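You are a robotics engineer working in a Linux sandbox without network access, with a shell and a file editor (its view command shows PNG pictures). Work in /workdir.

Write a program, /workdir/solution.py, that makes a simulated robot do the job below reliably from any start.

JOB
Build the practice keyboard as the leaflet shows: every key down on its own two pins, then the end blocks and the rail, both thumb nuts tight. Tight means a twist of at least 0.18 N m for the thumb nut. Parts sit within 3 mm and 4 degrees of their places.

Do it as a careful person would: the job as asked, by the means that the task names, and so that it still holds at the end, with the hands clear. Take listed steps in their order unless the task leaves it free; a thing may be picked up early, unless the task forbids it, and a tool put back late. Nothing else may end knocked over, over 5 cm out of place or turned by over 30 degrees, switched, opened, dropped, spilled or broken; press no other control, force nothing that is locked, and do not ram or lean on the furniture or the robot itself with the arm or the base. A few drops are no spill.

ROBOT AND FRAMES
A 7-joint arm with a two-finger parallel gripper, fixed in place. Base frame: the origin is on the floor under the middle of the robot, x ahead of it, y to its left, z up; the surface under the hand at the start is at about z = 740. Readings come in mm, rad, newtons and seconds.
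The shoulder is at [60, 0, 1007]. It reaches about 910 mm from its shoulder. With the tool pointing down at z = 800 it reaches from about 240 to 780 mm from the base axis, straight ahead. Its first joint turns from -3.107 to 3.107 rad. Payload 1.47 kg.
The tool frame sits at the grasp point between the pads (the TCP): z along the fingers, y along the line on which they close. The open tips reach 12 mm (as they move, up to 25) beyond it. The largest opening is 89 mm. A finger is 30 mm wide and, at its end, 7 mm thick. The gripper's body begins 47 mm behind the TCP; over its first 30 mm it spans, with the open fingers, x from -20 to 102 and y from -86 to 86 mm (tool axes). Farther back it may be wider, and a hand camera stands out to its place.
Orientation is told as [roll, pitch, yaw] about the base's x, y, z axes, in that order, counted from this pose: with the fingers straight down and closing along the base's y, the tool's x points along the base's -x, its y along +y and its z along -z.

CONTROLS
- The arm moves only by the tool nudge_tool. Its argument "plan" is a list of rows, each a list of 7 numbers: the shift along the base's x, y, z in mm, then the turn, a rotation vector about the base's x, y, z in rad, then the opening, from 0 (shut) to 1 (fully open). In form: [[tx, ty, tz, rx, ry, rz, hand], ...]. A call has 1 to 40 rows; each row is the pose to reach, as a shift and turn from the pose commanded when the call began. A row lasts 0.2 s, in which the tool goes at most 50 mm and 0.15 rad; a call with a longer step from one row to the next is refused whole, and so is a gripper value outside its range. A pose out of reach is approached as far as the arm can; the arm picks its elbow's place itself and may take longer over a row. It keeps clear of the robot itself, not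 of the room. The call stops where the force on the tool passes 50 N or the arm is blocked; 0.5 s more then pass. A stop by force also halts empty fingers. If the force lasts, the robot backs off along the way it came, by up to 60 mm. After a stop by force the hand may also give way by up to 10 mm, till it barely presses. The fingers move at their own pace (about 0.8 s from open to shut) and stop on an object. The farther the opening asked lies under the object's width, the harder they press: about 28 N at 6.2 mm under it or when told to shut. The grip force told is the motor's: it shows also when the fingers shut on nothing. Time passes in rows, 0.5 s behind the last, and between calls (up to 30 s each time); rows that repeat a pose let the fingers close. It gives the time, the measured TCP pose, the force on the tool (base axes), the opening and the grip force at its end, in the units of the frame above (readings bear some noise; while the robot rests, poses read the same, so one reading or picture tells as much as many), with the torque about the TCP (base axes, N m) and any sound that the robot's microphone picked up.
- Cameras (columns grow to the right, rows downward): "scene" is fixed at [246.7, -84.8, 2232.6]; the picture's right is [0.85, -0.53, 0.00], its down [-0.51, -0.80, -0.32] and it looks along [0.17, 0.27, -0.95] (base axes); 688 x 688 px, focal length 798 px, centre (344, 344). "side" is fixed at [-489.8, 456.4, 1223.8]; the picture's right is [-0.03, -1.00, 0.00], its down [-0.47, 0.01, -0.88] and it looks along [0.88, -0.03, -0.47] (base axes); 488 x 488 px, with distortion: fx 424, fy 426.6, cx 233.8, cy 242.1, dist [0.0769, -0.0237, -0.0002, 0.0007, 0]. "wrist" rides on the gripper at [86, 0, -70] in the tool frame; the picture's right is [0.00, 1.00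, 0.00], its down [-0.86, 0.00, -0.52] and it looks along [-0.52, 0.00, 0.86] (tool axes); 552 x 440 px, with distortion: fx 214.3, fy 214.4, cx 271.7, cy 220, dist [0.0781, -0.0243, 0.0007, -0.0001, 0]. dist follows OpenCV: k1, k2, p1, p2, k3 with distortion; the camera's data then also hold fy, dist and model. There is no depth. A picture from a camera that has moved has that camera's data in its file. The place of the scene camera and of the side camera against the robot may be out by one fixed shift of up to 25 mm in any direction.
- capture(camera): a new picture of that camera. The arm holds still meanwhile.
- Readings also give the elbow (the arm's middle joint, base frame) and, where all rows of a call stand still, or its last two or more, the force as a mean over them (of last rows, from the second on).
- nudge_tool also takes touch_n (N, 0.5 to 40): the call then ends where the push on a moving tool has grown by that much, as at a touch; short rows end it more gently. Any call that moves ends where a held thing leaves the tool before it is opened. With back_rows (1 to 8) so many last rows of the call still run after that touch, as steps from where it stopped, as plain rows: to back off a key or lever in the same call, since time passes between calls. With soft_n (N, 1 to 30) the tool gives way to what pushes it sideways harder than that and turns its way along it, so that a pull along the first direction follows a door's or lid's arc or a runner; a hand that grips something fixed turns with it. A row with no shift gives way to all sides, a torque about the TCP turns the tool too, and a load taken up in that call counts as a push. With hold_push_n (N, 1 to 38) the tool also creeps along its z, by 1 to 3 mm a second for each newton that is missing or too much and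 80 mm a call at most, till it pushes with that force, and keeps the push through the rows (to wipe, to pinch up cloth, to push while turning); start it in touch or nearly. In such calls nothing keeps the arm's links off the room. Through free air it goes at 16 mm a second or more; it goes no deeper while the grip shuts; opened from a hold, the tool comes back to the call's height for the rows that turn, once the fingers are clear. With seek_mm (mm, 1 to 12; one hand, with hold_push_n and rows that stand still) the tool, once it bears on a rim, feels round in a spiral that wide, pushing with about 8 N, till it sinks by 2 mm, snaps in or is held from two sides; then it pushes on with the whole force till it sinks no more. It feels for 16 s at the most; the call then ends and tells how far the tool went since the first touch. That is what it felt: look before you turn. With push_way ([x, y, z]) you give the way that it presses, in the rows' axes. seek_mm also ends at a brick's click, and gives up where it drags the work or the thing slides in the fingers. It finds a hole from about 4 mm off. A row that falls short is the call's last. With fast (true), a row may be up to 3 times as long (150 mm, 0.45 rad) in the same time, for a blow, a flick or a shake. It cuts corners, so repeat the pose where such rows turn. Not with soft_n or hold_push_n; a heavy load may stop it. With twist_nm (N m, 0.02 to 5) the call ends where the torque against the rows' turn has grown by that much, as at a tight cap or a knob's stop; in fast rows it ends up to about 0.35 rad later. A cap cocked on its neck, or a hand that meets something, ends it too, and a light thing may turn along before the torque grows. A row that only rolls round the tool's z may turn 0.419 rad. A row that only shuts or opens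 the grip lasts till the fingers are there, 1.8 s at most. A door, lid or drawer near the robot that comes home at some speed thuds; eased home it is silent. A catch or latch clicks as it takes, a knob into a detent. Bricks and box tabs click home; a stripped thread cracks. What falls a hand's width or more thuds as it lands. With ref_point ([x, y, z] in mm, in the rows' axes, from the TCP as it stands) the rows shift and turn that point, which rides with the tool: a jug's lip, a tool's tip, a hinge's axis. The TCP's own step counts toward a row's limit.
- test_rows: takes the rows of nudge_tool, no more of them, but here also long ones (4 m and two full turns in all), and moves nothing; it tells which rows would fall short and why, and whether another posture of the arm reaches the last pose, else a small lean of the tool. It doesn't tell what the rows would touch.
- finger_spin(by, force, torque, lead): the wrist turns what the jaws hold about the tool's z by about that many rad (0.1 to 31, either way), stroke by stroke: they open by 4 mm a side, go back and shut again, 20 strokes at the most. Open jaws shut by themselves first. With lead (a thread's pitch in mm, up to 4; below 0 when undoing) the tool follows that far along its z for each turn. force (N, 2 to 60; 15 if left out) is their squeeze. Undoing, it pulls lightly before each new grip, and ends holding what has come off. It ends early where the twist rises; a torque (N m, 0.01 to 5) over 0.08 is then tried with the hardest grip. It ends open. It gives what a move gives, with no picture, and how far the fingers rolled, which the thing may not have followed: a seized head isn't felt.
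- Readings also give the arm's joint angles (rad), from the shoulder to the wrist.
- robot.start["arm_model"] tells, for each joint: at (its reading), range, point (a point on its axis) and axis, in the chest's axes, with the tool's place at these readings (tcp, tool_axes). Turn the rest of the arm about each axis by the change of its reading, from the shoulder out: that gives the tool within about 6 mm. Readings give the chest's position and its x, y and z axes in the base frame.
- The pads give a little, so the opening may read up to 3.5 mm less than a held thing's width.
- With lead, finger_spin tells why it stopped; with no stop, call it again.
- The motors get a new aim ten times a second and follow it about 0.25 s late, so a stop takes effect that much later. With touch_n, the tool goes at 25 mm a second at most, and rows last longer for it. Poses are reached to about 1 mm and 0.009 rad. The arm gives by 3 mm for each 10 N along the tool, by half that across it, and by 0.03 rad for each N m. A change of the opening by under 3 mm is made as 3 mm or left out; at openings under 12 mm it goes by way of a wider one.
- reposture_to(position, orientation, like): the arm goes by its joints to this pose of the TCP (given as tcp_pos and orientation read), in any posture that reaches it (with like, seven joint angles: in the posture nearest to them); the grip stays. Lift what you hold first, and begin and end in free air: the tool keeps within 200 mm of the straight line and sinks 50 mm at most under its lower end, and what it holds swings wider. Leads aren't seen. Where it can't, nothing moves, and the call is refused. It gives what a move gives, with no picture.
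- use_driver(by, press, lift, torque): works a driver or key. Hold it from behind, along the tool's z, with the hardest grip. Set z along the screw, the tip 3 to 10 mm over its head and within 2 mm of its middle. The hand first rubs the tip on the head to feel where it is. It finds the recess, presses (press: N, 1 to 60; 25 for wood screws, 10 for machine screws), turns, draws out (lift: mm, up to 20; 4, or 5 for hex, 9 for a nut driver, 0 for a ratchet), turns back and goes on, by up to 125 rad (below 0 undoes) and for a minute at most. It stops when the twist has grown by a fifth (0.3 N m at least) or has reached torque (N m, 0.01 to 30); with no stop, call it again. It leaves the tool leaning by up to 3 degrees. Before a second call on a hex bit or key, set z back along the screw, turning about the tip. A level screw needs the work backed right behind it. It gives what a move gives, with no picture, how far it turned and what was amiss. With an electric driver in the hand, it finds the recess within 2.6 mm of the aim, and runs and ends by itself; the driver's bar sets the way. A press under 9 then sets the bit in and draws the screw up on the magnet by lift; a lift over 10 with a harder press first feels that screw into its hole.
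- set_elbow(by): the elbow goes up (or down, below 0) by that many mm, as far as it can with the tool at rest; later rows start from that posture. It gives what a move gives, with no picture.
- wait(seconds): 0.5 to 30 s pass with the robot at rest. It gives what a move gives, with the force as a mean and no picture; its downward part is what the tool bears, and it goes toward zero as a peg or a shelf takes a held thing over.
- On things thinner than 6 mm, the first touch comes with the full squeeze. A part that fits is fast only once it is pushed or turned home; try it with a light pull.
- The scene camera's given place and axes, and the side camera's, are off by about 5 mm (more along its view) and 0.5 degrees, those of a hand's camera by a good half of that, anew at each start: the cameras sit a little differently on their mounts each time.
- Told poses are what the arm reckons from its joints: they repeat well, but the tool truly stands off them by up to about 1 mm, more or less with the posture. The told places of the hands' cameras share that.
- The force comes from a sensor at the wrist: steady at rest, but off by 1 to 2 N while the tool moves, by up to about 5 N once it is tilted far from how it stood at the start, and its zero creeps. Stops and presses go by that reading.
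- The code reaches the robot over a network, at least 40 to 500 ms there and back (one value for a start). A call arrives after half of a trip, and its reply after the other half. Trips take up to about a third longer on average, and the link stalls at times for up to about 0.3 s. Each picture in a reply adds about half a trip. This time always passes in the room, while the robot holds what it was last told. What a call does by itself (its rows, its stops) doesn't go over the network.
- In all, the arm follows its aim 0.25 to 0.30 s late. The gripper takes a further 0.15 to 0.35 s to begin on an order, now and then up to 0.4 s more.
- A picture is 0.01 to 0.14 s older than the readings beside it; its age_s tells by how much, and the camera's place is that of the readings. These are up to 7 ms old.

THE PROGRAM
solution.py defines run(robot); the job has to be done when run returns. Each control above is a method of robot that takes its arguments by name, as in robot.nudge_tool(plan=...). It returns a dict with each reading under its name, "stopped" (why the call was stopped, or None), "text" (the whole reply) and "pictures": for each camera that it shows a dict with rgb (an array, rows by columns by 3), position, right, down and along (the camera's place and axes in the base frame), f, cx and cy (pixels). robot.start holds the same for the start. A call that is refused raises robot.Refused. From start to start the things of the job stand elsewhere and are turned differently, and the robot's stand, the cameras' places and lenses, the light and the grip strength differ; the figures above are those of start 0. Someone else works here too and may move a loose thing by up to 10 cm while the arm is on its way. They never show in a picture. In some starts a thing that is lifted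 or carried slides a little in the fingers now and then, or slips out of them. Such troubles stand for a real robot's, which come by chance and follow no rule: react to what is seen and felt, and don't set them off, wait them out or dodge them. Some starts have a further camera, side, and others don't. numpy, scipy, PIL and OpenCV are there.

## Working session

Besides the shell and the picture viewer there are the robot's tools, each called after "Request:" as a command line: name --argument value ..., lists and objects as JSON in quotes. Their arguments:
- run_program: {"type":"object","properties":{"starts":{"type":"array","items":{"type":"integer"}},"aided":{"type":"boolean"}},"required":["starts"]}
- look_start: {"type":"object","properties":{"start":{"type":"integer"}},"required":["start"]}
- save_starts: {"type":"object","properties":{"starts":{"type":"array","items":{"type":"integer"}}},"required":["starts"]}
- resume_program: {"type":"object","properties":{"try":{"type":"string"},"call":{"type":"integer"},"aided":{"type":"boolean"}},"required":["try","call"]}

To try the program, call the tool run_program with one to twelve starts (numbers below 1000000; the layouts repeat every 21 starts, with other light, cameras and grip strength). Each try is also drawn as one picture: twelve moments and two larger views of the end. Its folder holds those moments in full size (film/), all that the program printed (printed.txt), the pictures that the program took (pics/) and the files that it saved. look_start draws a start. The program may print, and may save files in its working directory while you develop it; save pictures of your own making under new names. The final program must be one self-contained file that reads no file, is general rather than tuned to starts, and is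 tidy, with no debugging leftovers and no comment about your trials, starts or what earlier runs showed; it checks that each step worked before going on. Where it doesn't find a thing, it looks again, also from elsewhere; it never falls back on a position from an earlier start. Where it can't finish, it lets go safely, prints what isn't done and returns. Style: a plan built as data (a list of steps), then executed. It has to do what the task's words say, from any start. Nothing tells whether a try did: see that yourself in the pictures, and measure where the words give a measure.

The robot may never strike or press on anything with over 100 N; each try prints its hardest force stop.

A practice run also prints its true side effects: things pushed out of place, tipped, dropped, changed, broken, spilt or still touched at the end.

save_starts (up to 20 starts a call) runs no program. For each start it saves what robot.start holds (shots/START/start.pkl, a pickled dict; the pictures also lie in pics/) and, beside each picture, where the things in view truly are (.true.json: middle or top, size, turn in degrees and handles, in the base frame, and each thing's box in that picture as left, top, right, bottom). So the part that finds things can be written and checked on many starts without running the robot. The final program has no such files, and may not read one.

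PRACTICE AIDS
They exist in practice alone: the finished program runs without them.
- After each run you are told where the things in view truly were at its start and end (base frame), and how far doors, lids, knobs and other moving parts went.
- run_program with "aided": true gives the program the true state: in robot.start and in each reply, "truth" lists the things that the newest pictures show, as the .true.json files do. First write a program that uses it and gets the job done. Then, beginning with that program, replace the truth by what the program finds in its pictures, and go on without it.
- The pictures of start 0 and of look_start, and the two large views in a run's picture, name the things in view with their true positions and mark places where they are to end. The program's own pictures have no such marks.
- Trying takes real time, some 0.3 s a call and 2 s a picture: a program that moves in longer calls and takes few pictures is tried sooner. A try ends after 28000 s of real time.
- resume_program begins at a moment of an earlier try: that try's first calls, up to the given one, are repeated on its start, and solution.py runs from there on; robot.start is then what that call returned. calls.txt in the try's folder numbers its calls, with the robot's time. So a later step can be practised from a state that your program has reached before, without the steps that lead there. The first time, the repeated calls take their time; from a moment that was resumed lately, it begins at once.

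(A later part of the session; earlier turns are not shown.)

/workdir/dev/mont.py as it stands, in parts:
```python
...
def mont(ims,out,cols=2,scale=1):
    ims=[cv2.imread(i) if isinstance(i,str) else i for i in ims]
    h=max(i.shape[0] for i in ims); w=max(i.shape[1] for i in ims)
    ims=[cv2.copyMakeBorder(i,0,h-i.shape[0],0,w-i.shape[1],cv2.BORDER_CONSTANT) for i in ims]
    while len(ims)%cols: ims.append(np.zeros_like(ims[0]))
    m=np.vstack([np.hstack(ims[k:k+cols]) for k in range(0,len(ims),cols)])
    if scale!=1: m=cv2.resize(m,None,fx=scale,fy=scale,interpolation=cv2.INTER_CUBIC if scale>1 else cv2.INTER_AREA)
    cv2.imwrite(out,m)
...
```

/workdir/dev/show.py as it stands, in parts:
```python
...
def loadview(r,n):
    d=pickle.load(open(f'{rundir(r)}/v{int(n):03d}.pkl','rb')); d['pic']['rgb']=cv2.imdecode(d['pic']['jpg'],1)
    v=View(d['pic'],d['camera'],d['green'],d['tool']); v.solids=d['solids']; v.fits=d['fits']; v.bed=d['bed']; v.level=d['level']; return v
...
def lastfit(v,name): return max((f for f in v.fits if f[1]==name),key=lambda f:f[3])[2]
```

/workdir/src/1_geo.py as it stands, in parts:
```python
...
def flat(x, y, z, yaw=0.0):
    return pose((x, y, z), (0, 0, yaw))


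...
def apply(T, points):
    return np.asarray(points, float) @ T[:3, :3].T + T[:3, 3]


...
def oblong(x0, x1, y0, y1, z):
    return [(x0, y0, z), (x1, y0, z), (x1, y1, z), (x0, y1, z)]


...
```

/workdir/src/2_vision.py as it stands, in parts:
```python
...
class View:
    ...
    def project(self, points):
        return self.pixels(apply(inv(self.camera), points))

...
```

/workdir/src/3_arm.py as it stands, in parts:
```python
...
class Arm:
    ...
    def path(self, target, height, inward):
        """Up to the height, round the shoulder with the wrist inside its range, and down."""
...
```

```bash
cd /workdir && sed -n 292,386p src/4_build.py; cat dev/debug.py dev/resume.py dev/show.py dev/build.py dev/ed.py dev/mont.py
```

```text
    def free_way(self, target):
        """The rows of the shortest way to the pose that is clear of the leaflet and high over the studs."""
        points, ends = self.carried_points(), (self.arm.aim, target)
        wanted = min(25, *(self.clearance(apply(T, points)) - 3 for T in ends))
        hanging = max(T[2, 3] - apply(T, points)[:, 2].min() for T in self.arm.path(target, 0, 0))
        height = self.level + max(TRAVEL_HEIGHT, STUD_TOP + 18 + hanging)
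        for extra, inward in ((0, 0), (0, 40), (0, 100), (60, 0), (60, 100), (0, 200), (0, 400), (200, 0), (200, 200)):
            poses = self.arm.path(target, height + extra, inward)
            if all(self.clearance(apply(T, points)) > wanted and self.kinematics.spare_reach(T) > 2 for T in poses):
                return poses
        raise Trouble("no free way was found")

    def straighten(self):
        """Brings the elbow back up where the arm has swung it far aside; tells whether it did."""
        points, joints = self.carried_points(), self.kinematics.solve(self.arm.aim)
        if joints is None or np.abs(joints - self.arm.joints)[[0, 2, 4]].max() < 0.8:
            return False
        station = self.kinematics.polar(self.arm.aim)
        for lift, radius in product((20, 60, 120, 200), (station[1], 420)):
            tool = self.kinematics.from_polar(station[0], radius, station[2] + lift, *station[3:])
            joints = self.kinematics.solve(tool)
            if joints is None:
                continue
            swept = np.vstack([apply(self.kinematics.forward(between_joints)[0], points)
                               for between_joints in np.linspace(self.arm.joints, joints, 12)])
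            if swept[:, 2].min() > self.level + STUD_TOP + 10 and self.clearance(swept) > 15:
                self.arm.reposture(tool, joints)
                return True
        return False

    def travel(self, target):
        """Takes the tool, and what it holds, to the pose."""
        for last in (False, False, True):
            arrived = self.arm.follow(self.free_way(target))
            if self.arm.reply["stopped"]:
                raise Trouble(f"the way was cut short: {self.arm.reply['stopped']}")
            if (last or not self.straighten()) and arrived:
                return
        raise Trouble("the arm does not get there")

    # ------------------------------------------------------------------ picking up

    def over(self, tool):
        """The pose at travel height from which the tool comes down to this one."""
        station = self.kinematics.polar(tool)
        station[2] = max(station[2], self.level + TRAVEL_HEIGHT)
        while self.kinematics.spare_reach(self.kinematics.from_polar(*station)) < 9 and station[1] > 400:
            station[1] -= 5
        return self.kinematics.from_polar(*station)

    def crowding(self, view, T):
        """Gives the function that tells how much of the table under the low parts of a hand near T is taken up."""
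        spots = np.c_[T[:2, 3] + lattice(*[np.arange(-300, 301, 4)] * 2), np.full(151 ** 2, self.level)]
        green = spots[view.chance_at("green", spots) > 0.9, :2]
        table = Delaunay(cv2.convexHull(green.astype(np.float32))[:, 0])

        def share(tool, opening):
            points = apply(tool, np.vstack([box_points(box, 6) for box in hand_boxes(opening + 3)[:6]]))
            points = points[points[:, 2] < self.level + 33]
            points[:, 2] = self.level
            counted = view.shows(points) & (table.find_simplex(points[:, :2]) >= 0)
            return np.mean(counted * view.chance_at("not green", points))

        return share

    def can_grip(self, tool, opening):
        return all(self.can_take(T, opening, 8) for T in (tool, raised(tool, 35), self.over(tool)))

    def plain_grips(self, shape, T):
        """The upright grips that the part can be fitted with, each as the part's pose turned to suit it."""
        turns = {RAIL: (0, np.pi), THUMB_NUT: np.arange(0, 2 * np.pi, np.pi / 8)}.get(shape, (0,))
        ways = sorted((T @ flat(0, 0, 0, turn) for turn in turns), key=lambda way: abs(self.kinematics.polar(way @ HOLD)[3]))
        return (way for way in ways if self.can_grip(way @ grip_on(shape), shape.width + PLAY))

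    def reaching_grip(self, shape, T, crowding):
        """A grip for a part that is too far off or too hemmed in for a plain one.

        The hand takes it by an end and leans; where that is not enough it comes a little askew,
        and the jaws turn the part as they shut. Gives the tool's pose, the opening, the width
        that is gripped, and how the part is going to sit in the hand.
        """
        end = max(shape.half_length - 20, 0)
        holds = [(0, y, shape.width) for y in {end, -end, end / 2, 0}]
        if shape.dot:
            holds = [(0, y, shape.width) for y in (end, end / 2, 0)] + [(shape.dot[0], -end, 22.5)]
        if shape is THUMB_NUT:
            turns, rolls, skews = np.arange(0, 2 * np.pi, np.pi / 12), [0], [0]
        else:
            turns, rolls, skews = (0, np.pi), np.radians(np.arange(-15, 16, 5)), np.radians(np.arange(-42, 43, 7))
        roll_scale = 0.14 if shape is BLACK_KEY else 0.2
        tilts = sorted(product(np.radians(np.arange(0, 61, 6)), rolls, skews),
                       key=lambda tilt: norm(np.divide(tilt, (0.9, roll_scale, 0.4))))
        body, best, patience = shape.body(4), None, 300
        for (lean, roll, skew), (x, y, width), turn in product(tilts, holds, turns):


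# ---- development patches (not part of the final program)
import pickle as _pk, os as _os, sys as _sys, time as _time
_N=[0]; _LOG=open('log.txt','w'); _print=print
def _log(*a): _print(*a,file=_LOG,flush=True)
def print(*a): _print(*a); _log(*a)
_adjust=adjust
def adjust(views,shape,arrange,spread,reaches):
    T,x,share=_adjust(views,shape,arrange,spread,reaches)
    f=_sys._getframe(1)
    while f.f_code.co_name in('refine','<listcomp>','<genexpr>','<lambda>'): f=f.f_back
    who=f.f_code.co_name
    v=views[0]
    _log('      fit',getattr(v,'n',-1),who,shape.name,np.round(x,2).tolist(),round(share,2))
    v.__dict__.setdefault('fits',[]).append((who,shape.name,T,share))
    _dump(v)
    return T,x,share
def _dump(v):
    if hasattr(v,'n'):
        B=_B[0]; held=getattr(B,'held',None)
        _pk.dump(dict(pic=v.pic,camera=v.camera,tool=v.tool,green=v.green,solids=v.solids,fits=getattr(v,'fits',[]),bed=getattr(B,'bed',None),level=getattr(B,'level',None),held=held and (held[0].name,held[1]),opening=B.arm.opening),open(f'v{v.n:03d}.pkl','wb'))
_init=View.__init__
def _vinit(self,picture,camera,green,tool=None):
    _init(self,picture,camera,green,tool); _N[0]+=1; self.n=_N[0]; self.green=green
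    self.pic={k:v for k,v in picture.items() if k!='rgb'}; self.pic['jpg']=cv2.imencode('.jpg',picture['rgb'],[cv2.IMWRITE_JPEG_QUALITY,97,cv2.IMWRITE_JPEG_SAMPLING_FACTOR,0x111111])[1]; _dump(self)
    f=_sys._getframe(2); _log('    view',self.n,f.f_code.co_name,'t',_B[0].arm.reply['clock'],'call',_C[0])
View.__init__=_vinit
_C=[0]
class _Count:
    def __init__(s,r): s.r=r; s.start=r.start; s.Refused=r.Refused
    def __getattr__(s,n):
        def f(**k): _C[0]+=1; return getattr(s.r,n)(**k)
        return f
_B=[None]; _binit=Builder.__init__
def _b(self,robot): _B[0]=self; _binit(self,_Count(robot))
Builder.__init__=_b
_note=Arm.note
def _n(self,r):
    _note(self,r)
    std=('clock','tcp_pos','orientation','ft_','gripper_w','finger_f','joint','elbow','chest','mean force','stopped')
    extra=[l for l in r['text'].split('\n') if not l.startswith(std)]
    if r['stopped'] or extra: _log('      !',r['clock'],'call',_C[0],[_sys._getframe(k).f_code.co_name for k in (2,3)],(r['stopped'] or '').replace('the force on the tool changed by as much as was asked','touch').split('; the commanded')[0],extra,np.round(r['tcp_pos'],1),r['ft_force'],r['gripper_width'])
Arm.note=_n
_ti=Trouble.__init__
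def _t(self,*a): _ti(self,*a); _log('      TROUBLE',a,_B[0].arm.reply['clock'] if _B[0] else '','call',_C[0])
Trouble.__init__=_t
_settle=Arm.settle
def _s(self,target,spots,within):
    c=_C[0]; _settle(self,target,spots,within); _log('      settle',_C[0]-c,np.round((apply(self.tool,spots)-apply(target,spots))[:,:2],2).tolist())
Arm.settle=_s
_SH={s.name:s for s in [*WHITE_KEYS.values(),BLACK_KEY,END_BLOCK,RAIL,THUMB_NUT]}
_co=Builder.carry_out
def _c(self,step):
    _log('== step',step.name,'call',_C[0],'t',self.arm.reply['clock'],'real',round(_time.time()-_T0))
    st={k:getattr(self,k) for k in('green','scene_camera','mount','level','bed','leaflet','table','free','kinematics')}
    st['kinematics']=st['kinematics'].__dict__; st['loose']=[(s.name,T) for s,T in self.loose]; st['done']=[d.name for d in self.done]; st['hand']=self.arm.hand
    _pk.dump(st,open(f'state{_C[0]}.pkl','wb'))
    return _co(self,step)
Builder.carry_out=_c; _T0=_time.time()
_tr=Builder.travel
def _t2(self,target):
    c=_C[0]; _tr(self,target); q=self.kinematics.solve(self.arm.aim)
    _log('      travel',_C[0]-c,np.round(self.kinematics.polar(target),2).tolist(),'dq',None if q is None else np.round(self.arm.joints-q,1).tolist())
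Builder.travel=_t2
_rp=Arm.reposture
def _r2(self,t,j): _log('      reposture',np.round(self.joints,1).tolist(),np.round(j,1).tolist()); _rp(self,t,j); _log('       ->',np.round(self.joints,1).tolist())
Arm.reposture=_r2
import base64 as _b64, zlib as _zl
_st=_pk.loads(_zl.decompress(_b64.b64decode(_STATE)))
Kinematics.__init__=lambda self,start: self.__dict__.update(_st['kinematics'])
_plan=make_plan
make_plan=lambda: [s for s in _plan() if s.name not in _st['done']]
def _b2(self,robot):
    _B[0]=self; tc,tp=table_colour,told_pose; g=globals(); g['table_colour']=g['told_pose']=lambda x:None
    r=_Count(robot); r.start=dict(r.start,pictures=dict(scene=dict(rgb=0),wrist=dict(rgb=0))); _binit(self,r); g['table_colour'],g['told_pose']=tc,tp
    for k,v in _st.items():
        if k not in('kinematics','hand'): setattr(self,k,v)
    self.loose=[(_SH[n],T) for n,T in _st['loose']]; self.done=[s for s in _plan() if s.name in _st['done']]; self.arm.hand=_st['hand']
Builder.__init__=_b2; Builder.survey=lambda self: None
import sys,pickle,glob; sys.path.insert(0,'/workdir/dev')
exec(''.join(open(f).read() for f in sorted(glob.glob('/workdir/src/*.py'))))
from mont import mont
SH={s.name:s for s in [*WHITE_KEYS.values(),BLACK_KEY,END_BLOCK,RAIL,THUMB_NUT,KEY_BED]}
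def rundir(r): return glob.glob(f'/workdir/runs/{int(r):03d}_*')[0]
def loadview(r,n):
    d=pickle.load(open(f'{rundir(r)}/v{int(n):03d}.pkl','rb')); d['pic']['rgb']=cv2.imdecode(d['pic']['jpg'],1)
    v=View(d['pic'],d['camera'],d['green'],d['tool']); v.solids=d['solids']; v.fits=d['fits']; v.bed=d['bed']; v.level=d['level']; return v
def draw(v,fits=None,s=1.5):
    im=cv2.resize(v.image.astype(np.uint8)[:,:,::-1],None,fx=s,fy=s,interpolation=cv2.INTER_CUBIC)
    for who,name,T,share in ({(f[0],f[1]):f for f in sorted(v.fits,key=lambda f:f[3])}.values() if fits is None else fits):
        sh=SH[name]; keep=v.solids; v.solids=keep[:1] if sh is not KEY_BED else keep
        P,uv,n,c=trace(v,sh,T,2.5); v.solids=keep; e=np.abs(((v.project(apply(T,P))-uv)*n).sum(1))
        for p,k in zip(v.project(apply(T,P)),e): cv2.circle(im,tuple(np.round(((p+.5)*s-.5)*8).astype(int)),6,(255,255,0) if k<.8 else (255,0,255),-1,cv2.LINE_AA,3)
    return im
if __name__=='__main__':
    r=sys.argv[1]; ns=sys.argv[2:]; mont([draw(loadview(r,n),s=1.5 if len(ns)<5 else 1.1) for n in ns],'/workdir/pics/m.png',2 if len(ns)<5 else 3)
def rect(v,T,x0,x1,y0,y1,z,s=10,gain=1,gamma=1):
    xs,ys=np.meshgrid(np.arange(x0,x1,1/s)+.5/s,np.arange(y1,y0,-1/s)-.5/s)
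    uv=v.project(apply(T,np.dstack([xs,ys,np.full(xs.shape,z)]).reshape(-1,3))).reshape(*xs.shape,2).astype(np.float32)
    im=cv2.remap(v.image,uv,None,cv2.INTER_CUBIC); return np.clip(255*(np.maximum(im,0)*gain/255)**gamma,0,255).astype(np.uint8)[:,:,::-1].copy()
def lastfit(v,name): return max((f for f in v.fits if f[1]==name),key=lambda f:f[3])[2]
import sys,glob,pickle,base64,zlib
s=''.join(open(f).read() for f in sorted(glob.glob('/workdir/src/*.py')))
for a in sys.argv[1:]:
    if ':' in a:   # resume:RUN:CALL
        _,r,c=a.split(':'); d=glob.glob(f'/workdir/runs/{int(r):03d}_*')[0]
        s+=f"\n_STATE={base64.b64encode(zlib.compress(open(f'{d}/state{c}.pkl','rb').read()))!r}\n_C[0]={c}\n"+open('/workdir/dev/resume.py').read()
    else: s+=open(f'/workdir/dev/{a}.py').read()
open('/workdir/solution.py','w').write(s)
compile(s,'s','exec')
class F:
    def __init__(s,n): import glob; s.p=glob.glob(f'/workdir/src/{n}_*.py')[0]; s.s=open(s.p).read()
    def rep(s,a,b):
        assert a in s.s,a; s.s=s.s.replace(a,b); open(s.p,'w').write(s.s)
    def sub(s,a,b,new):
        i=s.s.index(a); j=s.s.index(b,i) if b else len(s.s); s.s=s.s[:i]+new+s.s[j:]; open(s.p,'w').write(s.s)
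import sys,cv2,numpy as np
def mont(ims,out,cols=2,scale=1):
    ims=[cv2.imread(i) if isinstance(i,str) else i for i in ims]
    h=max(i.shape[0] for i in ims); w=max(i.shape[1] for i in ims)
    ims=[cv2.copyMakeBorder(i,0,h-i.shape[0],0,w-i.shape[1],cv2.BORDER_CONSTANT) for i in ims]
    while len(ims)%cols: ims.append(np.zeros_like(ims[0]))
    m=np.vstack([np.hstack(ims[k:k+cols]) for k in range(0,len(ims),cols)])
    if scale!=1: m=cv2.resize(m,None,fx=scale,fy=scale,interpolation=cv2.INTER_CUBIC if scale>1 else cv2.INTER_AREA)
    cv2.imwrite(out,m)
if __name__=='__main__':
    mont(sys.argv[3:],'/workdir/pics/m.png',int(sys.argv[1]),float(sys.argv[2]))
```

```bash
cd /workdir && ls runs/ runs/012_start16 | head -60; ls start0/pics pics | head -40; grep -n "== step" runs/012_start16/log.txt
```

```text
runs/:
003_start0
004_start16
005_start16
006_start16
007_start16
008_start16
009_start16
010_start16
011_start16
012_start16

runs/012_start16:
calls.txt
film
film.png
log.txt
pics
printed.txt
solution.py
state113.pkl
state138.pkl
state15.pkl
state163.pkl
state188.pkl
state212.pkl
state235.pkl
state259.pkl
state282.pkl
state307.pkl
state351.pkl
state38.pkl
state530.pkl
state577.pkl
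state61.pkl
state89.pkl
v001.pkl
v002.pkl
v003.pkl
v004.pkl
v005.pkl
v006.pkl
v007.pkl
v008.pkl
v009.pkl
v010.pkl
v011.pkl
v012.pkl
v013.pkl
v014.pkl
v015.pkl
v016.pkl
v017.pkl
v018.pkl
v019.pkl
v020.pkl
v021.pkl
v022.pkl
v023.pkl
v024.pkl
pics:
m.png
m0.png
m1.png
z.png

start0/pics:
000_scene.json
000_scene.png
000_side.json
000_side.png
000_wrist.json
000_wrist.png
24:== step key C call 15 t 26.9 real 23
48:== step key D call 38 t 63.5 real 48
72:== step key E call 61 t 98.6 real 74
96:== step key F call 89 t 137.9 real 102
120:== step key G call 113 t 172.9 real 129
144:== step key A call 138 t 209.8 real 159
168:== step key B call 163 t 246.3 real 192
192:== step key high C call 188 t 282.7 real 223
216:== step key C sharp call 212 t 320.9 real 255
310:== step key D sharp call 235 t 356.5 real 291
473:== step key F sharp call 259 t 397.3 real 333
704:== step key G sharp call 282 t 438.6 real 379
866:== step key A sharp call 307 t 480.6 real 425
1256:== step left end block call 351 t 554.4 real 518
1447:== step right end block call 530 t 773.1 real 733
1501:== step rail call 577 t 841.8 real 796
```

View /workdir/runs/012_start16/film.png

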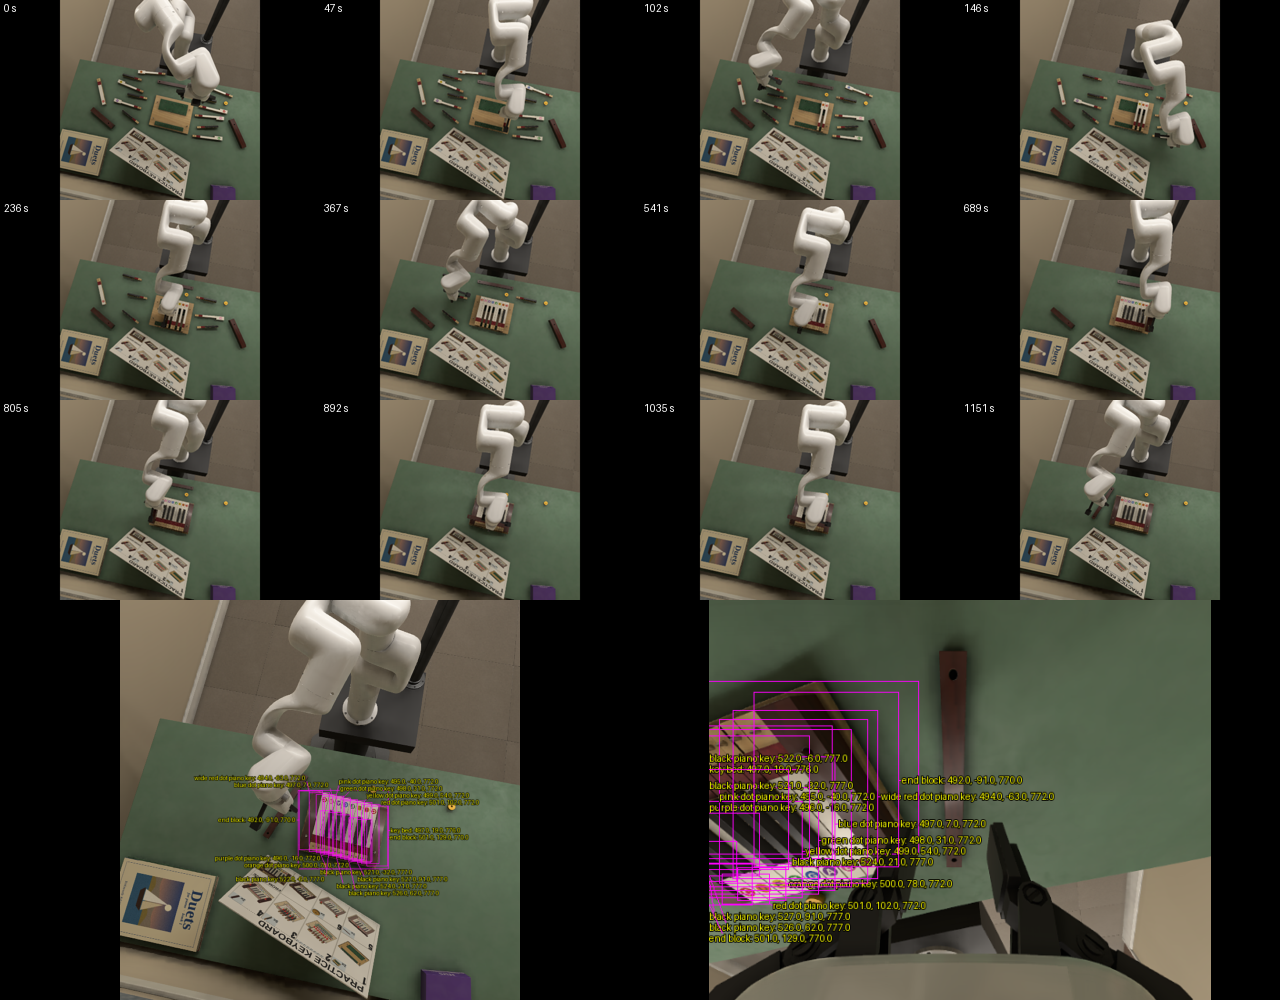

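```bash
cd /workdir && sed -n '1256,$p' runs/012_start16/log.txt | grep -v "fit " | cut -c1-150 | sed -n '1,30p;105,175p'; ls runs/012_start16/pics | head -5; ls runs/012_start16/pics | wc -l
```

```text
== step left end block call 351 t 554.4 real 518
      travel 1 [0.76, 668.16, 874.41, -2.93, -0.0, 0.0] dq [-0.4, 0.1, 0.6, -0.0, -0.5, 0.1, 0.2]
    view 90 examine t 561.0 call 353
      travel 1 [0.76, 667.44, 874.41, -2.93, -0.0, 0.0] dq [-0.4, 0.1, 0.6, -0.0, -0.5, 0.1, 0.2]
    view 91 take t 564.4 call 356
    view 92 take t 571.8 call 362
      travel 1 [0.29, 452.0, 871.53, 0.33, -0.0, 0.0] dq [-0.1, 0.0, 0.1, -0.0, -0.0, 0.0, 0.0]
    view 93 hover t 578.5 call 364
    view 94 hover t 579.8 call 366
      settle 0 [[0.04, -0.28], [0.05, -0.08]]
      ! 582.2 call 367 ['feel_to', 'lower'] stopped in row 8: touch [] [492.6 130.1 855.6] [-0.2, -0.5, -1.0] 30.0
left end block reached 70.1 of 21.6
    view 95 hover t 584.0 call 370
      settle 2 [[0.06, 0.28], [0.07, 0.38]]
      ! 588.5 call 373 ['feel_to', 'lower'] stopped in row 8: touch [] [492.7 129.7 855.7] [0.0, -0.6, -0.7] 30.0
left end block reached 70.2 of 21.6
    view 96 hover t 590.2 call 376
      settle 2 [[0.08, 0.09], [0.08, 0.16]]
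      ! 594.5 call 379 ['feel_to', 'lower'] stopped in row 7: touch [] [493.6 129.5 856.2] [0.0, -0.3, -0.7] 30.0
left end block reached 70.7 of 21.6
    view 97 hover t 596.2 call 382
      settle 2 [[-0.21, -0.17], [-0.22, -0.55]]
      ! 600.4 call 385 ['feel_to', 'lower'] stopped in row 7: touch [] [492.4 129.8 855.1] [-1.9, -0.3, -0.2] 30.0
left end block reached 69.5 of 21.6
    view 98 hover t 602.1 call 388
      settle 2 [[0.19, -0.25], [0.21, 0.08]]
      ! 606.6 call 391 ['feel_to', 'lower'] stopped in row 8: touch [] [491.9 129.6 854.3] [-1.5, -0.7, -0.6] 30.0
left end block reached 68.8 of 21.6
    view 99 hover t 608.4 call 394
      settle 3 [[-0.31, -0.1], [-0.33, -0.4]]
      ! 737.2 call 504 ['feel_to', 'lower'] stopped in row 6: touch [] [493.8 130.2 856.2] [-1.4, -0.5, 0.2] 30.0
left end block reached 70.6 of 21.6
    view 124 hover t 739.0 call 507
      settle 2 [[0.08, -0.26], [0.1, 0.21]]
      ! 743.4 call 510 ['feel_to', 'lower'] stopped in row 8: touch [] [492.5 129.9 854.9] [-0.4, -0.5, -1.0] 30.0
left end block reached 69.4 of 21.6
    view 125 hover t 745.1 call 513
      settle 1 [[-0.36, -0.16], [-0.35, 0.03]]
      ! 748.5 call 515 ['feel_to', 'lower'] stopped in row 7: touch [] [494.2 129.3 855.9] [-0.5, -0.7, -0.7] 30.0
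left end block reached 70.4 of 21.6
    view 126 hover t 750.2 call 518
      settle 3 [[-0.29, 0.33], [-0.29, 0.34]]
left end block reached 22.7 of 22.0
   seated [0.6 0.5 6.3] [ 3.4  -0.06  0.21] 0.78
      ! 770.9 call 528 ['feel_to', 'press_home'] stopped in row 12: touch [] [503.1 129.6 810.3] [-1.0, -0.6, 1.8] 0.0
left end block proud 1.6
left end block proud 1.5
== step right end block call 530 t 773.1 real 733
      travel 1 [-0.64, 691.35, 874.41, 1.43, -0.0, 0.0] dq [0.1, 0.0, -0.3, 0.0, 0.2, 0.0, -0.1]
    view 128 examine t 778.7 call 532
      travel 1 [-0.67, 694.53, 874.41, -1.76, -0.0, 0.0] dq [-0.1, 0.0, 0.2, -0.0, -0.2, 0.0, 0.1]
    view 129 examine t 784.9 call 534
      travel 1 [-0.67, 694.53, 874.41, -1.75, -0.0, 0.0] dq [-0.1, 0.0, 0.2, -0.0, -0.2, 0.0, 0.1]
    view 130 take t 788.5 call 537
    view 131 take t 796.5 call 543
      travel 1 [-0.21, 433.67, 871.3, -0.17, -0.0, 0.0] dq [-0.7, 0.0, 0.7, 0.0, -0.0, -0.0, 0.0]
    view 132 hover t 801.1 call 545
    view 133 hover t 802.1 call 547
      settle 0 [[-0.29, 0.26], [-0.3, 0.16]]
      ! 804.2 call 548 ['feel_to', 'lower'] stopped in row 7: touch [] [483.1 -90.9 855. ] [-0.4, -0.5, -0.7] 30.0
right end block reached 69.7 of 21.7
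    view 134 hover t 806.0 call 551
      settle 2 [[0.26, -0.06], [0.27, 0.13]]
      ! 810.0 call 554 ['feel_to', 'lower'] stopped in row 6: touch [] [483.2 -90.8 855. ] [-0.3, -0.5, -0.9] 30.0
right end block reached 69.7 of 21.7
    view 135 hover t 811.9 call 557
      settle 1 [[-0.03, -0.39], [-0.03, -0.46]]
      ! 815.0 call 559 ['feel_to', 'lower'] stopped in row 7: touch [] [483.9 -92.5 855.7] [-0.9, -0.6, -0.4] 30.0
right end block reached 70.5 of 21.7
    view 136 hover t 816.8 call 562
      settle 1 [[-0.0, 0.11], [0.0, 0.19]]
      ! 820.0 call 564 ['feel_to', 'lower'] stopped in row 7: touch [] [483.9 -90.3 856.5] [-0.6, -0.7, -0.9] 30.0
right end block reached 71.2 of 21.7
    view 137 hover t 821.8 call 567
      settle 1 [[-0.03, 0.37], [-0.04, 0.12]]
right end block reached 22.9 of 22.4
   seated [-1.   0.9  5.2] [ 2.96 -0.06 -0.16] 0.75
      ! 839.7 call 575 ['feel_to', 'press_home'] stopped in row 12: touch [] [493.3 -91.4 810.3] [-0.6, -0.6, 0.4] 0.0
right end block proud 1.6
right end block proud 1.5
== step rail call 577 t 841.8 real 796
    view 139 sightings t 841.8 call 578
      travel 1 [0.7, 380.0, 1049.41, 0.0, -0.0, 0.45] dq [-0.7, -0.1, 0.5, -0.0, 0.6, 0.1, -0.5]
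    view 140 sightings t 846.8 call 580
      travel 1 [0.11, 235.63, 874.41, -1.46, -0.0, 0.0] dq [-0.2, -0.0, 0.2, -0.0, 0.2, 0.0, -0.2]
    view 141 examine t 851.6 call 582
      travel 1 [0.12, 234.42, 874.41, -1.45, -0.0, 0.0] dq [-0.2, -0.0, 0.2, -0.0, 0.2, 0.0, -0.2]
    view 142 take t 855.2 call 585
    view 143 take t 862.2 call 591
      travel 1 [0.07, 497.73, 854.19, -1.45, -0.0, 0.0] dq [-0.3, 0.0, 0.3, 0.0, -0.1, -0.0, 0.1]
    view 144 hover t 864.6 call 593
      travel 1 [0.05, 520.94, 949.5, 0.01, -0.0, 0.0] dq [-0.1, -0.0, 0.1, 0.0, -0.0, -0.0, 0.0]
    view 145 find_bed t 870.6 call 595
      travel 1 [0.04, 498.17, 854.94, -1.49, -0.0, 0.0] dq [-0.3, 0.0, 0.3, -0.0, -0.1, 0.0, 0.1]
    view 146 hover t 874.9 call 597
      travel 1 [0.05, 523.16, 950.25, 0.01, -0.0, 0.0] dq [-0.1, 0.0, 0.1, -0.0, -0.0, -0.0, 0.0]
    view 147 find_bed t 879.8 call 599
      travel 1 [0.03, 498.49, 854.82, -1.49, -0.0, 0.0] dq [-0.3, 0.0, 0.3, -0.0, -0.1, 0.0, 0.1]
    view 148 hover t 883.4 call 601
      travel 1 [0.05, 523.48, 950.14, 0.01, -0.0, 0.0] dq [-0.1, 0.0, 0.1, -0.0, -0.0, 0.0, 0.0]
    view 149 find_bed t 888.0 call 603
000_scene.json
000_scene.png
000_side.json
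000_side.png
000_wrist.json
410
```

```bash
cd /workdir && cat > /tmp/a.py <<'E'
import sys; sys.path.insert(0,'/workdir/dev')
from show import *
ims=[]
for n in (94,127,144,145):
    v=loadview(12,n); im=np.clip(255*(v.image/255)**0.6,0,255).astype(np.uint8)[:,:,::-1]
    ims.append(cv2.resize(im,None,fx=1.5,fy=1.5,interpolation=cv2.INTER_CUBIC))
mont(ims,'/workdir/pics/m.png',2)
E
python3 /tmp/a.py
```

```text
(no output)
```

View /workdir/pics/m.png

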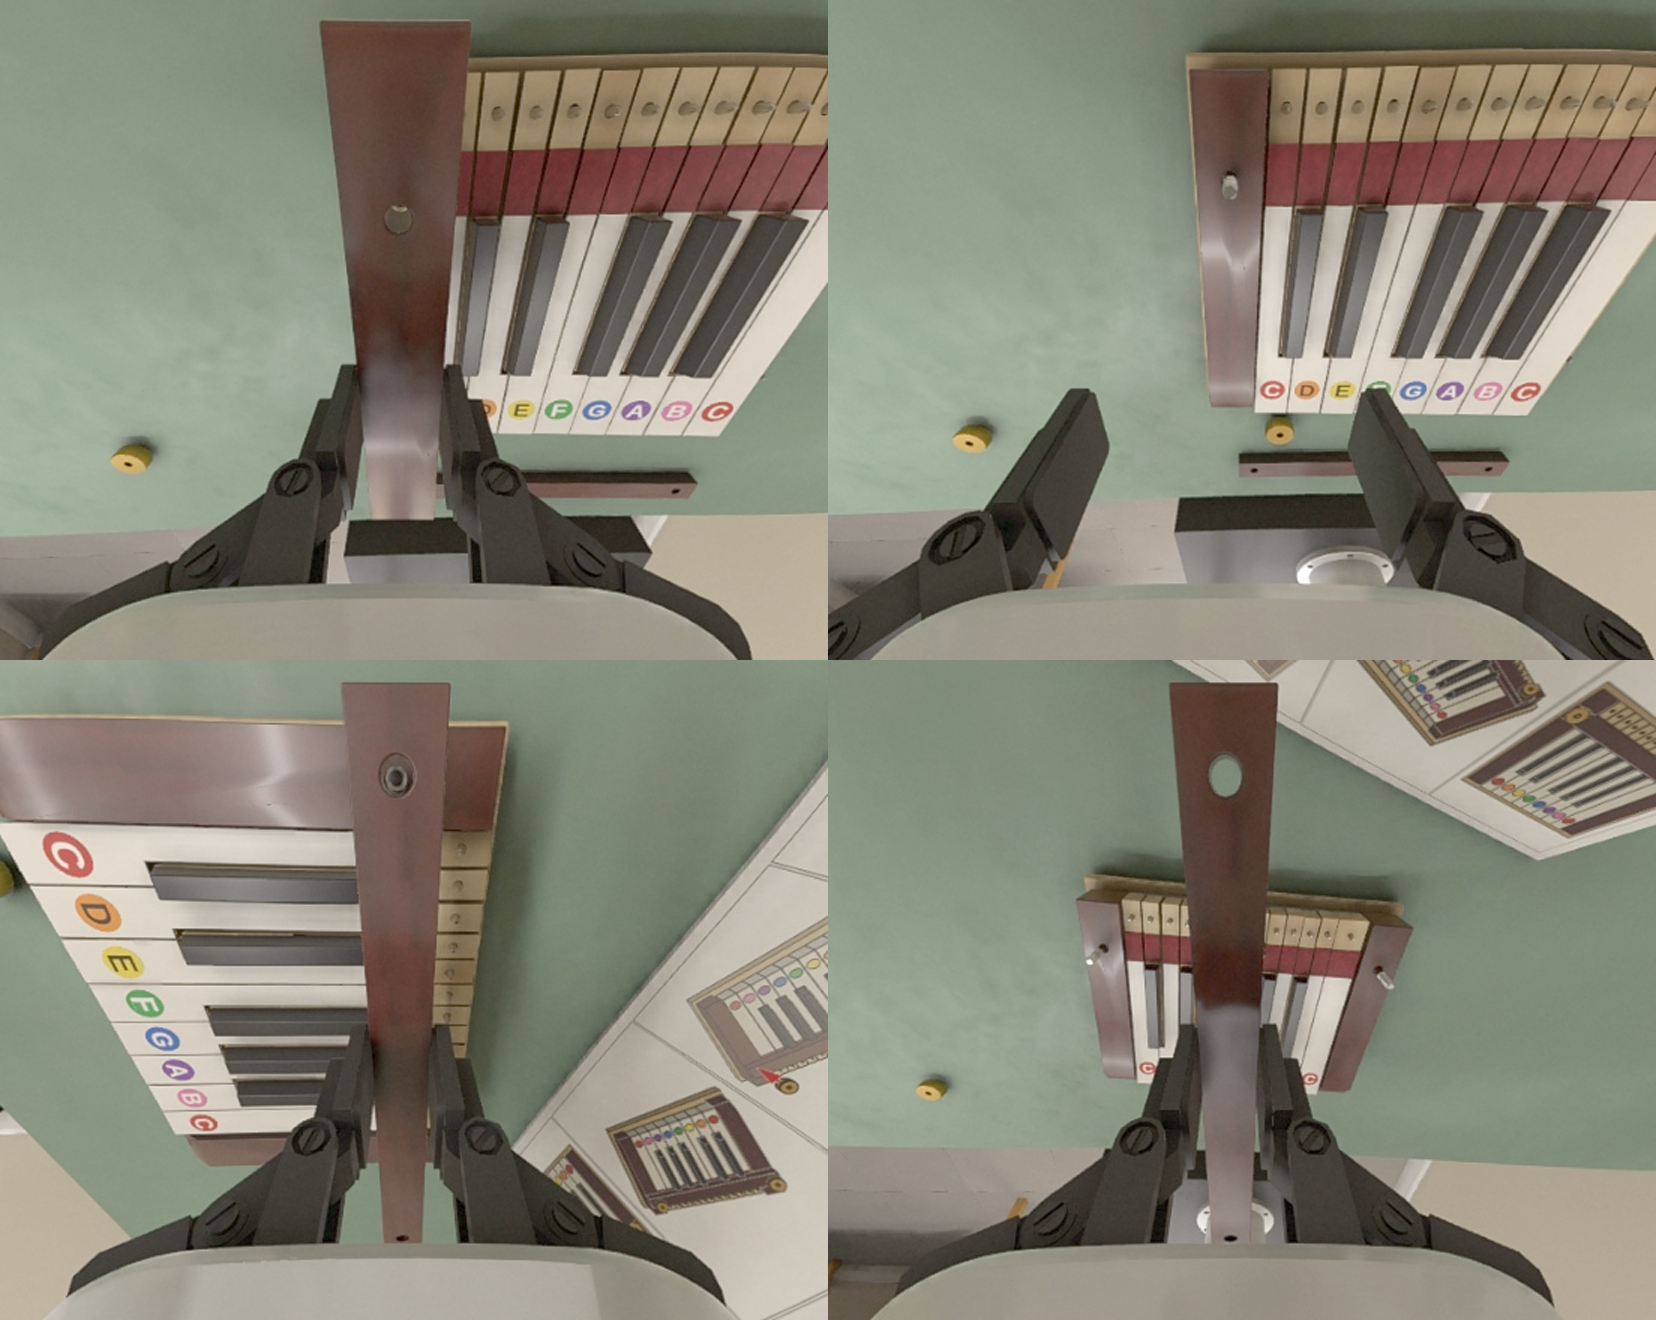

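```bash
cd /workdir && sed -n '216,1256p' runs/012_start16/log.txt | grep -E "view|==" | cut -c1-60 | tr '\n' ';' | sed 's/    view//g; s/ t [0-9.]* call [0-9]*//g'; cat > /tmp/a.py <<'E'
import sys; sys.path.insert(0,'/workdir/dev')
from show import *
ims=[]
for n in (53,54,55,57,58,64):
    v=loadview(12,n); im=np.clip(255*(v.image/255)**0.55,0,255).astype(np.uint8)[0:380,126:426,::-1]
    ims.append(cv2.resize(im,None,fx=1.8,fy=1.8,interpolation=cv2.INTER_CUBIC))
mont(ims,'/workdir/pics/m.png',3)
E
python3 /tmp/a.py
```

```text
== step key C sharp call 212 t 320.9 real 255; 56 examine; 57 take; 58 take; 59 hover; 60 hover; 61 fit;== step key D sharp call 235 t 356.5 real 291; 62 examine; 63 take; 64 take; 65 hover; 66 hover; 67 fit;== step key F sharp call 259 t 397.3 real 333; 68 examine; 69 take; 70 take; 71 hover; 72 hover; 73 fit;== step key G sharp call 282 t 438.6 real 379; 74 examine; 75 take; 76 take; 77 hover; 78 hover; 79 fit;== step key A sharp call 307 t 480.6 real 425; 80 sightings; 81 examine; 82 take; 83 take; 84 hover; 85 hover; 86 hover; 87 hover; 88 hover; 89 fit;== step left end block call 351 t 554.4 real 518;
```

View /workdir/pics/m.png

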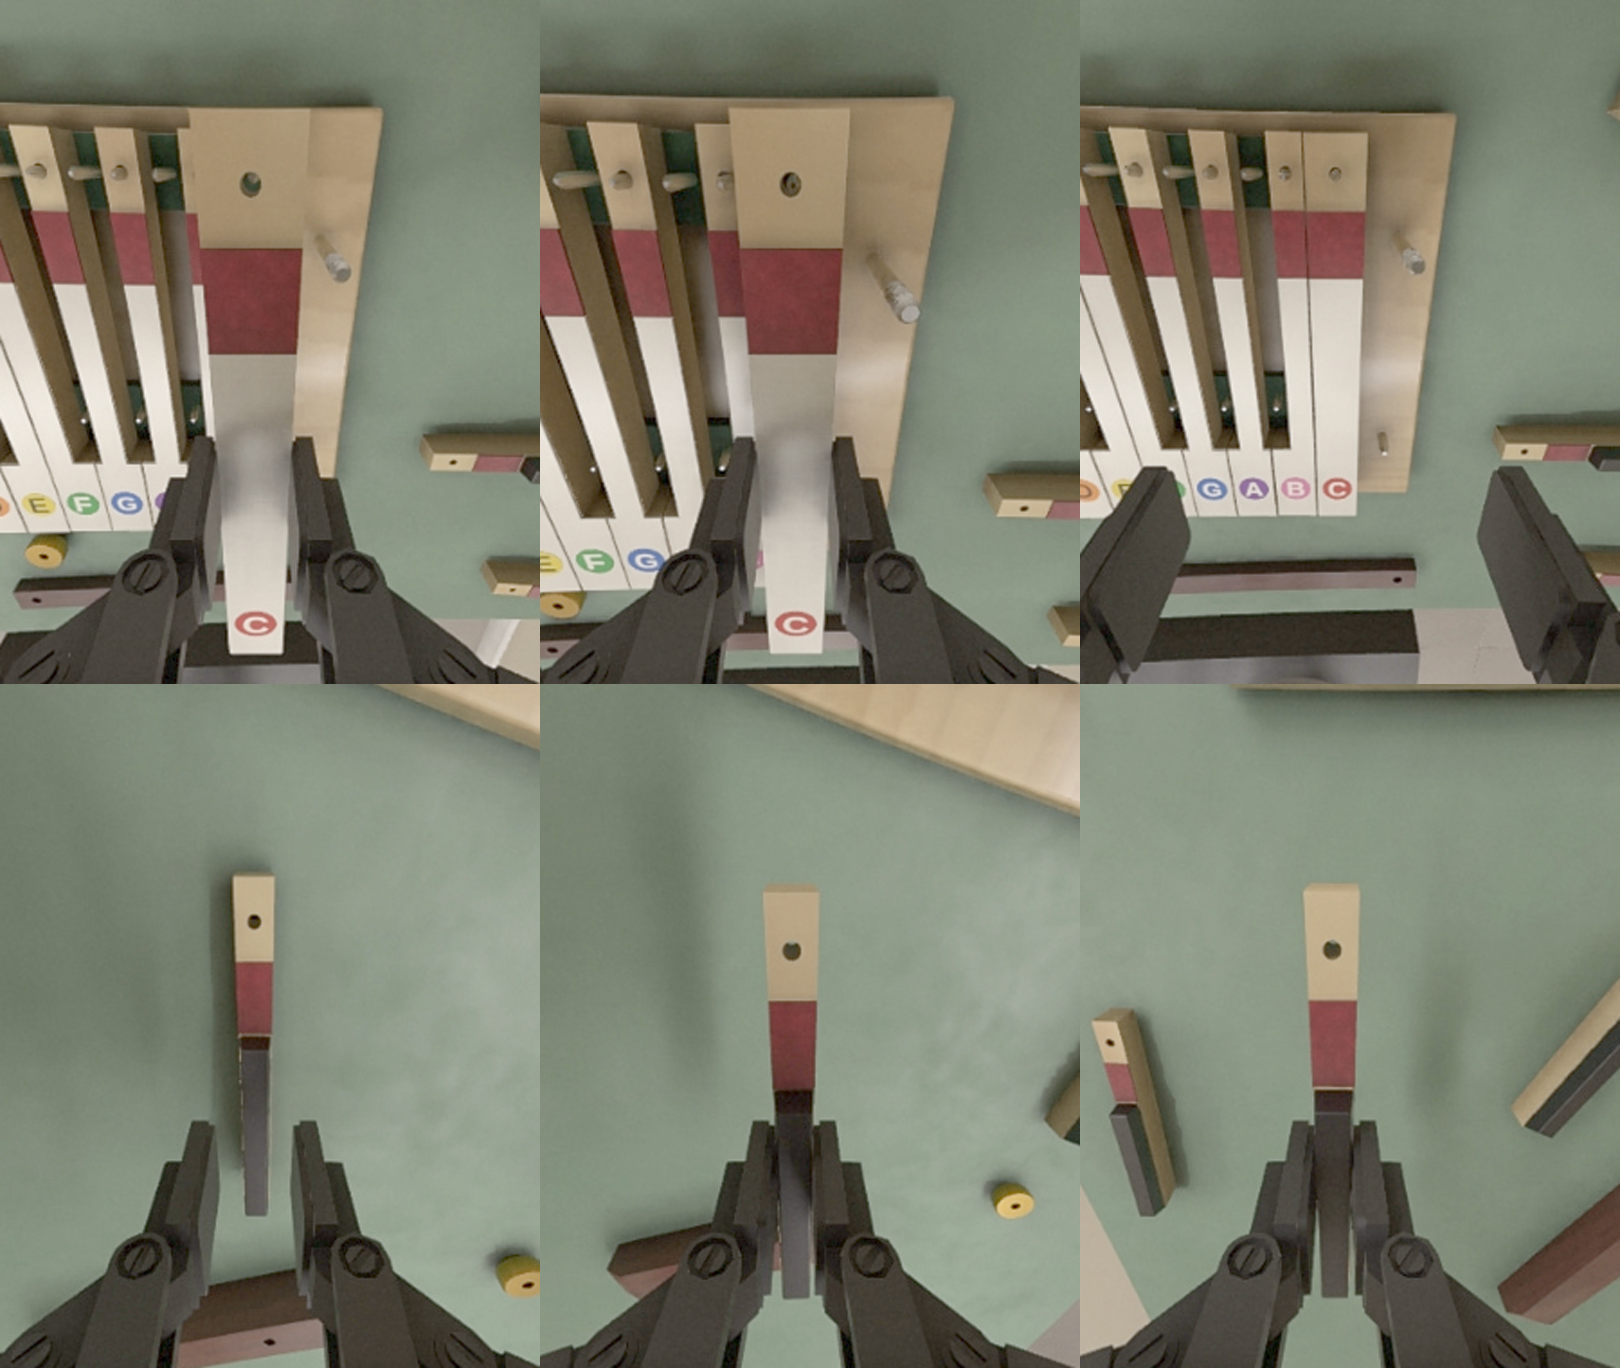

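```bash
cd /workdir && cat > /tmp/a.py <<'E'
import sys; sys.path.insert(0,'/workdir/dev')
from show import *
def zoom(v,T,c,half,s,polys,g=0.5):
    u0,v0=np.round(v.project(apply(T,[c]))[0]).astype(int)-half
    im=np.clip(255*(v.image/255)**g,0,255).astype(np.uint8)[:,:,::-1]
    M=np.float32([[s,0,-(u0-.5)*s-.5],[0,s,-(v0-.5)*s-.5]])
    im=cv2.warpAffine(im,M,(2*half[0]*s,2*half[1]*s),flags=cv2.INTER_CUBIC)
    for P in polys:
        for p in v.project(apply(T,P))@M[:,:2].T+M[:,2]: cv2.circle(im,tuple(np.round(p*8).astype(int)),10,(255,255,0),-1,cv2.LINE_AA,3)
    return im
def dense(P,n=6): P=np.array(P,float); return np.vstack([np.linspace(a,b,n) for a,b in zip(P,np.roll(P,-1,0))])
polys=[dense(oblong(-4.65,4.65,-64,18.4,31.2)),dense(oblong(-6.05,6.05,20,44.8,20),3)]
ims=[]
v=loadview(12,57); T=lastfit(v,'black key'); ims.append(zoom(v,T,(0,0,25),np.array([25,80]),6,polys))
v=loadview(12,64); T=lastfit(v,'black key'); ims.append(zoom(v,T,(0,0,25),np.array([25,80]),6,polys))
v=loadview(12,73); T=lastfit(v,'black key'); ims.append(zoom(v,T,(0,0,25),np.array([25,80]),6,polys))
v=loadview(12,127); T=v.bed@flat(-3.36,26.7,22); ims.append(zoom(v,T,(0,0,25),np.array([65,80]),6,polys))
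cv2.imwrite('pics/m.png',np.hstack(ims))
E
python3 /tmp/a.py; cp /tmp/a.py /tmp/zoom.py; grep -E "fit (58|64|66|72|73|84|85) " runs/012_start16/log.txt | awk '{k=$2 $3; if(c[k]++<2) print}' | cut -c1-120
```

```text
      fit 58 measure_held black key [-0.13, 0.1, 0.27, 0.24, 0.22, 0.26] 0.78
      fit 58 measure_held black key [-0.08, 2.48, 3.2, 4.36, 0.48, 0.46] 0.82
      fit 64 measure_held black key [-0.13, 0.2, 0.51, 0.57, -0.28, -0.06] 0.85
      fit 64 measure_held black key [-0.06, 2.63, 3.48, 4.96, -0.27, 0.08] 0.87
      fit 66 measure_held black key [-0.01, -0.31, 1.19, -1.74, -0.07, 0.13] 0.78
      fit 66 measure_held black key [0.02, 2.59, 2.35, 6.0, -0.11, 0.17] 0.78
      fit 66 measure_bed key bed [0.21, 0.47, 0.26, 0.01, -0.0, -0.0] 0.92
      fit 72 measure_held black key [0.06, 0.05, 1.54, -1.02, -0.07, -0.11] 0.8
      fit 72 measure_held black key [0.05, 2.89, 2.75, 6.4, -0.05, -0.08] 0.81
      fit 72 measure_bed key bed [0.21, 0.21, 0.21, 0.02, -0.0, 0.04] 0.92
      fit 73 measure_bed key bed [0.04, 0.02, -0.22, 0.01, -0.0, 0.02] 0.87
      fit 73 fit black key [-0.85, -0.19, 5.82, -2.37, -0.15, -1.88] 0.81
      fit 84 measure_held black key [-0.06, 0.43, -0.37, 1.58, -0.12, -0.11] 0.81
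      fit 84 measure_held black key [-0.04, 3.33, 1.06, 9.29, -0.11, -0.07] 0.79
      fit 84 measure_bed key bed [-0.4, -0.19, -0.22, 0.01, 0.0, -0.01] 0.98
      fit 85 measure_held black key [0.06, 0.53, -0.15, 1.8, 0.04, 0.05] 0.84
      fit 85 measure_held black key [0.07, 3.34, 1.23, 9.37, 0.08, 0.11] 0.84
      fit 85 measure_bed key bed [0.31, -0.16, 0.13, 0.01, 0.0, 0.0] 0.96
```

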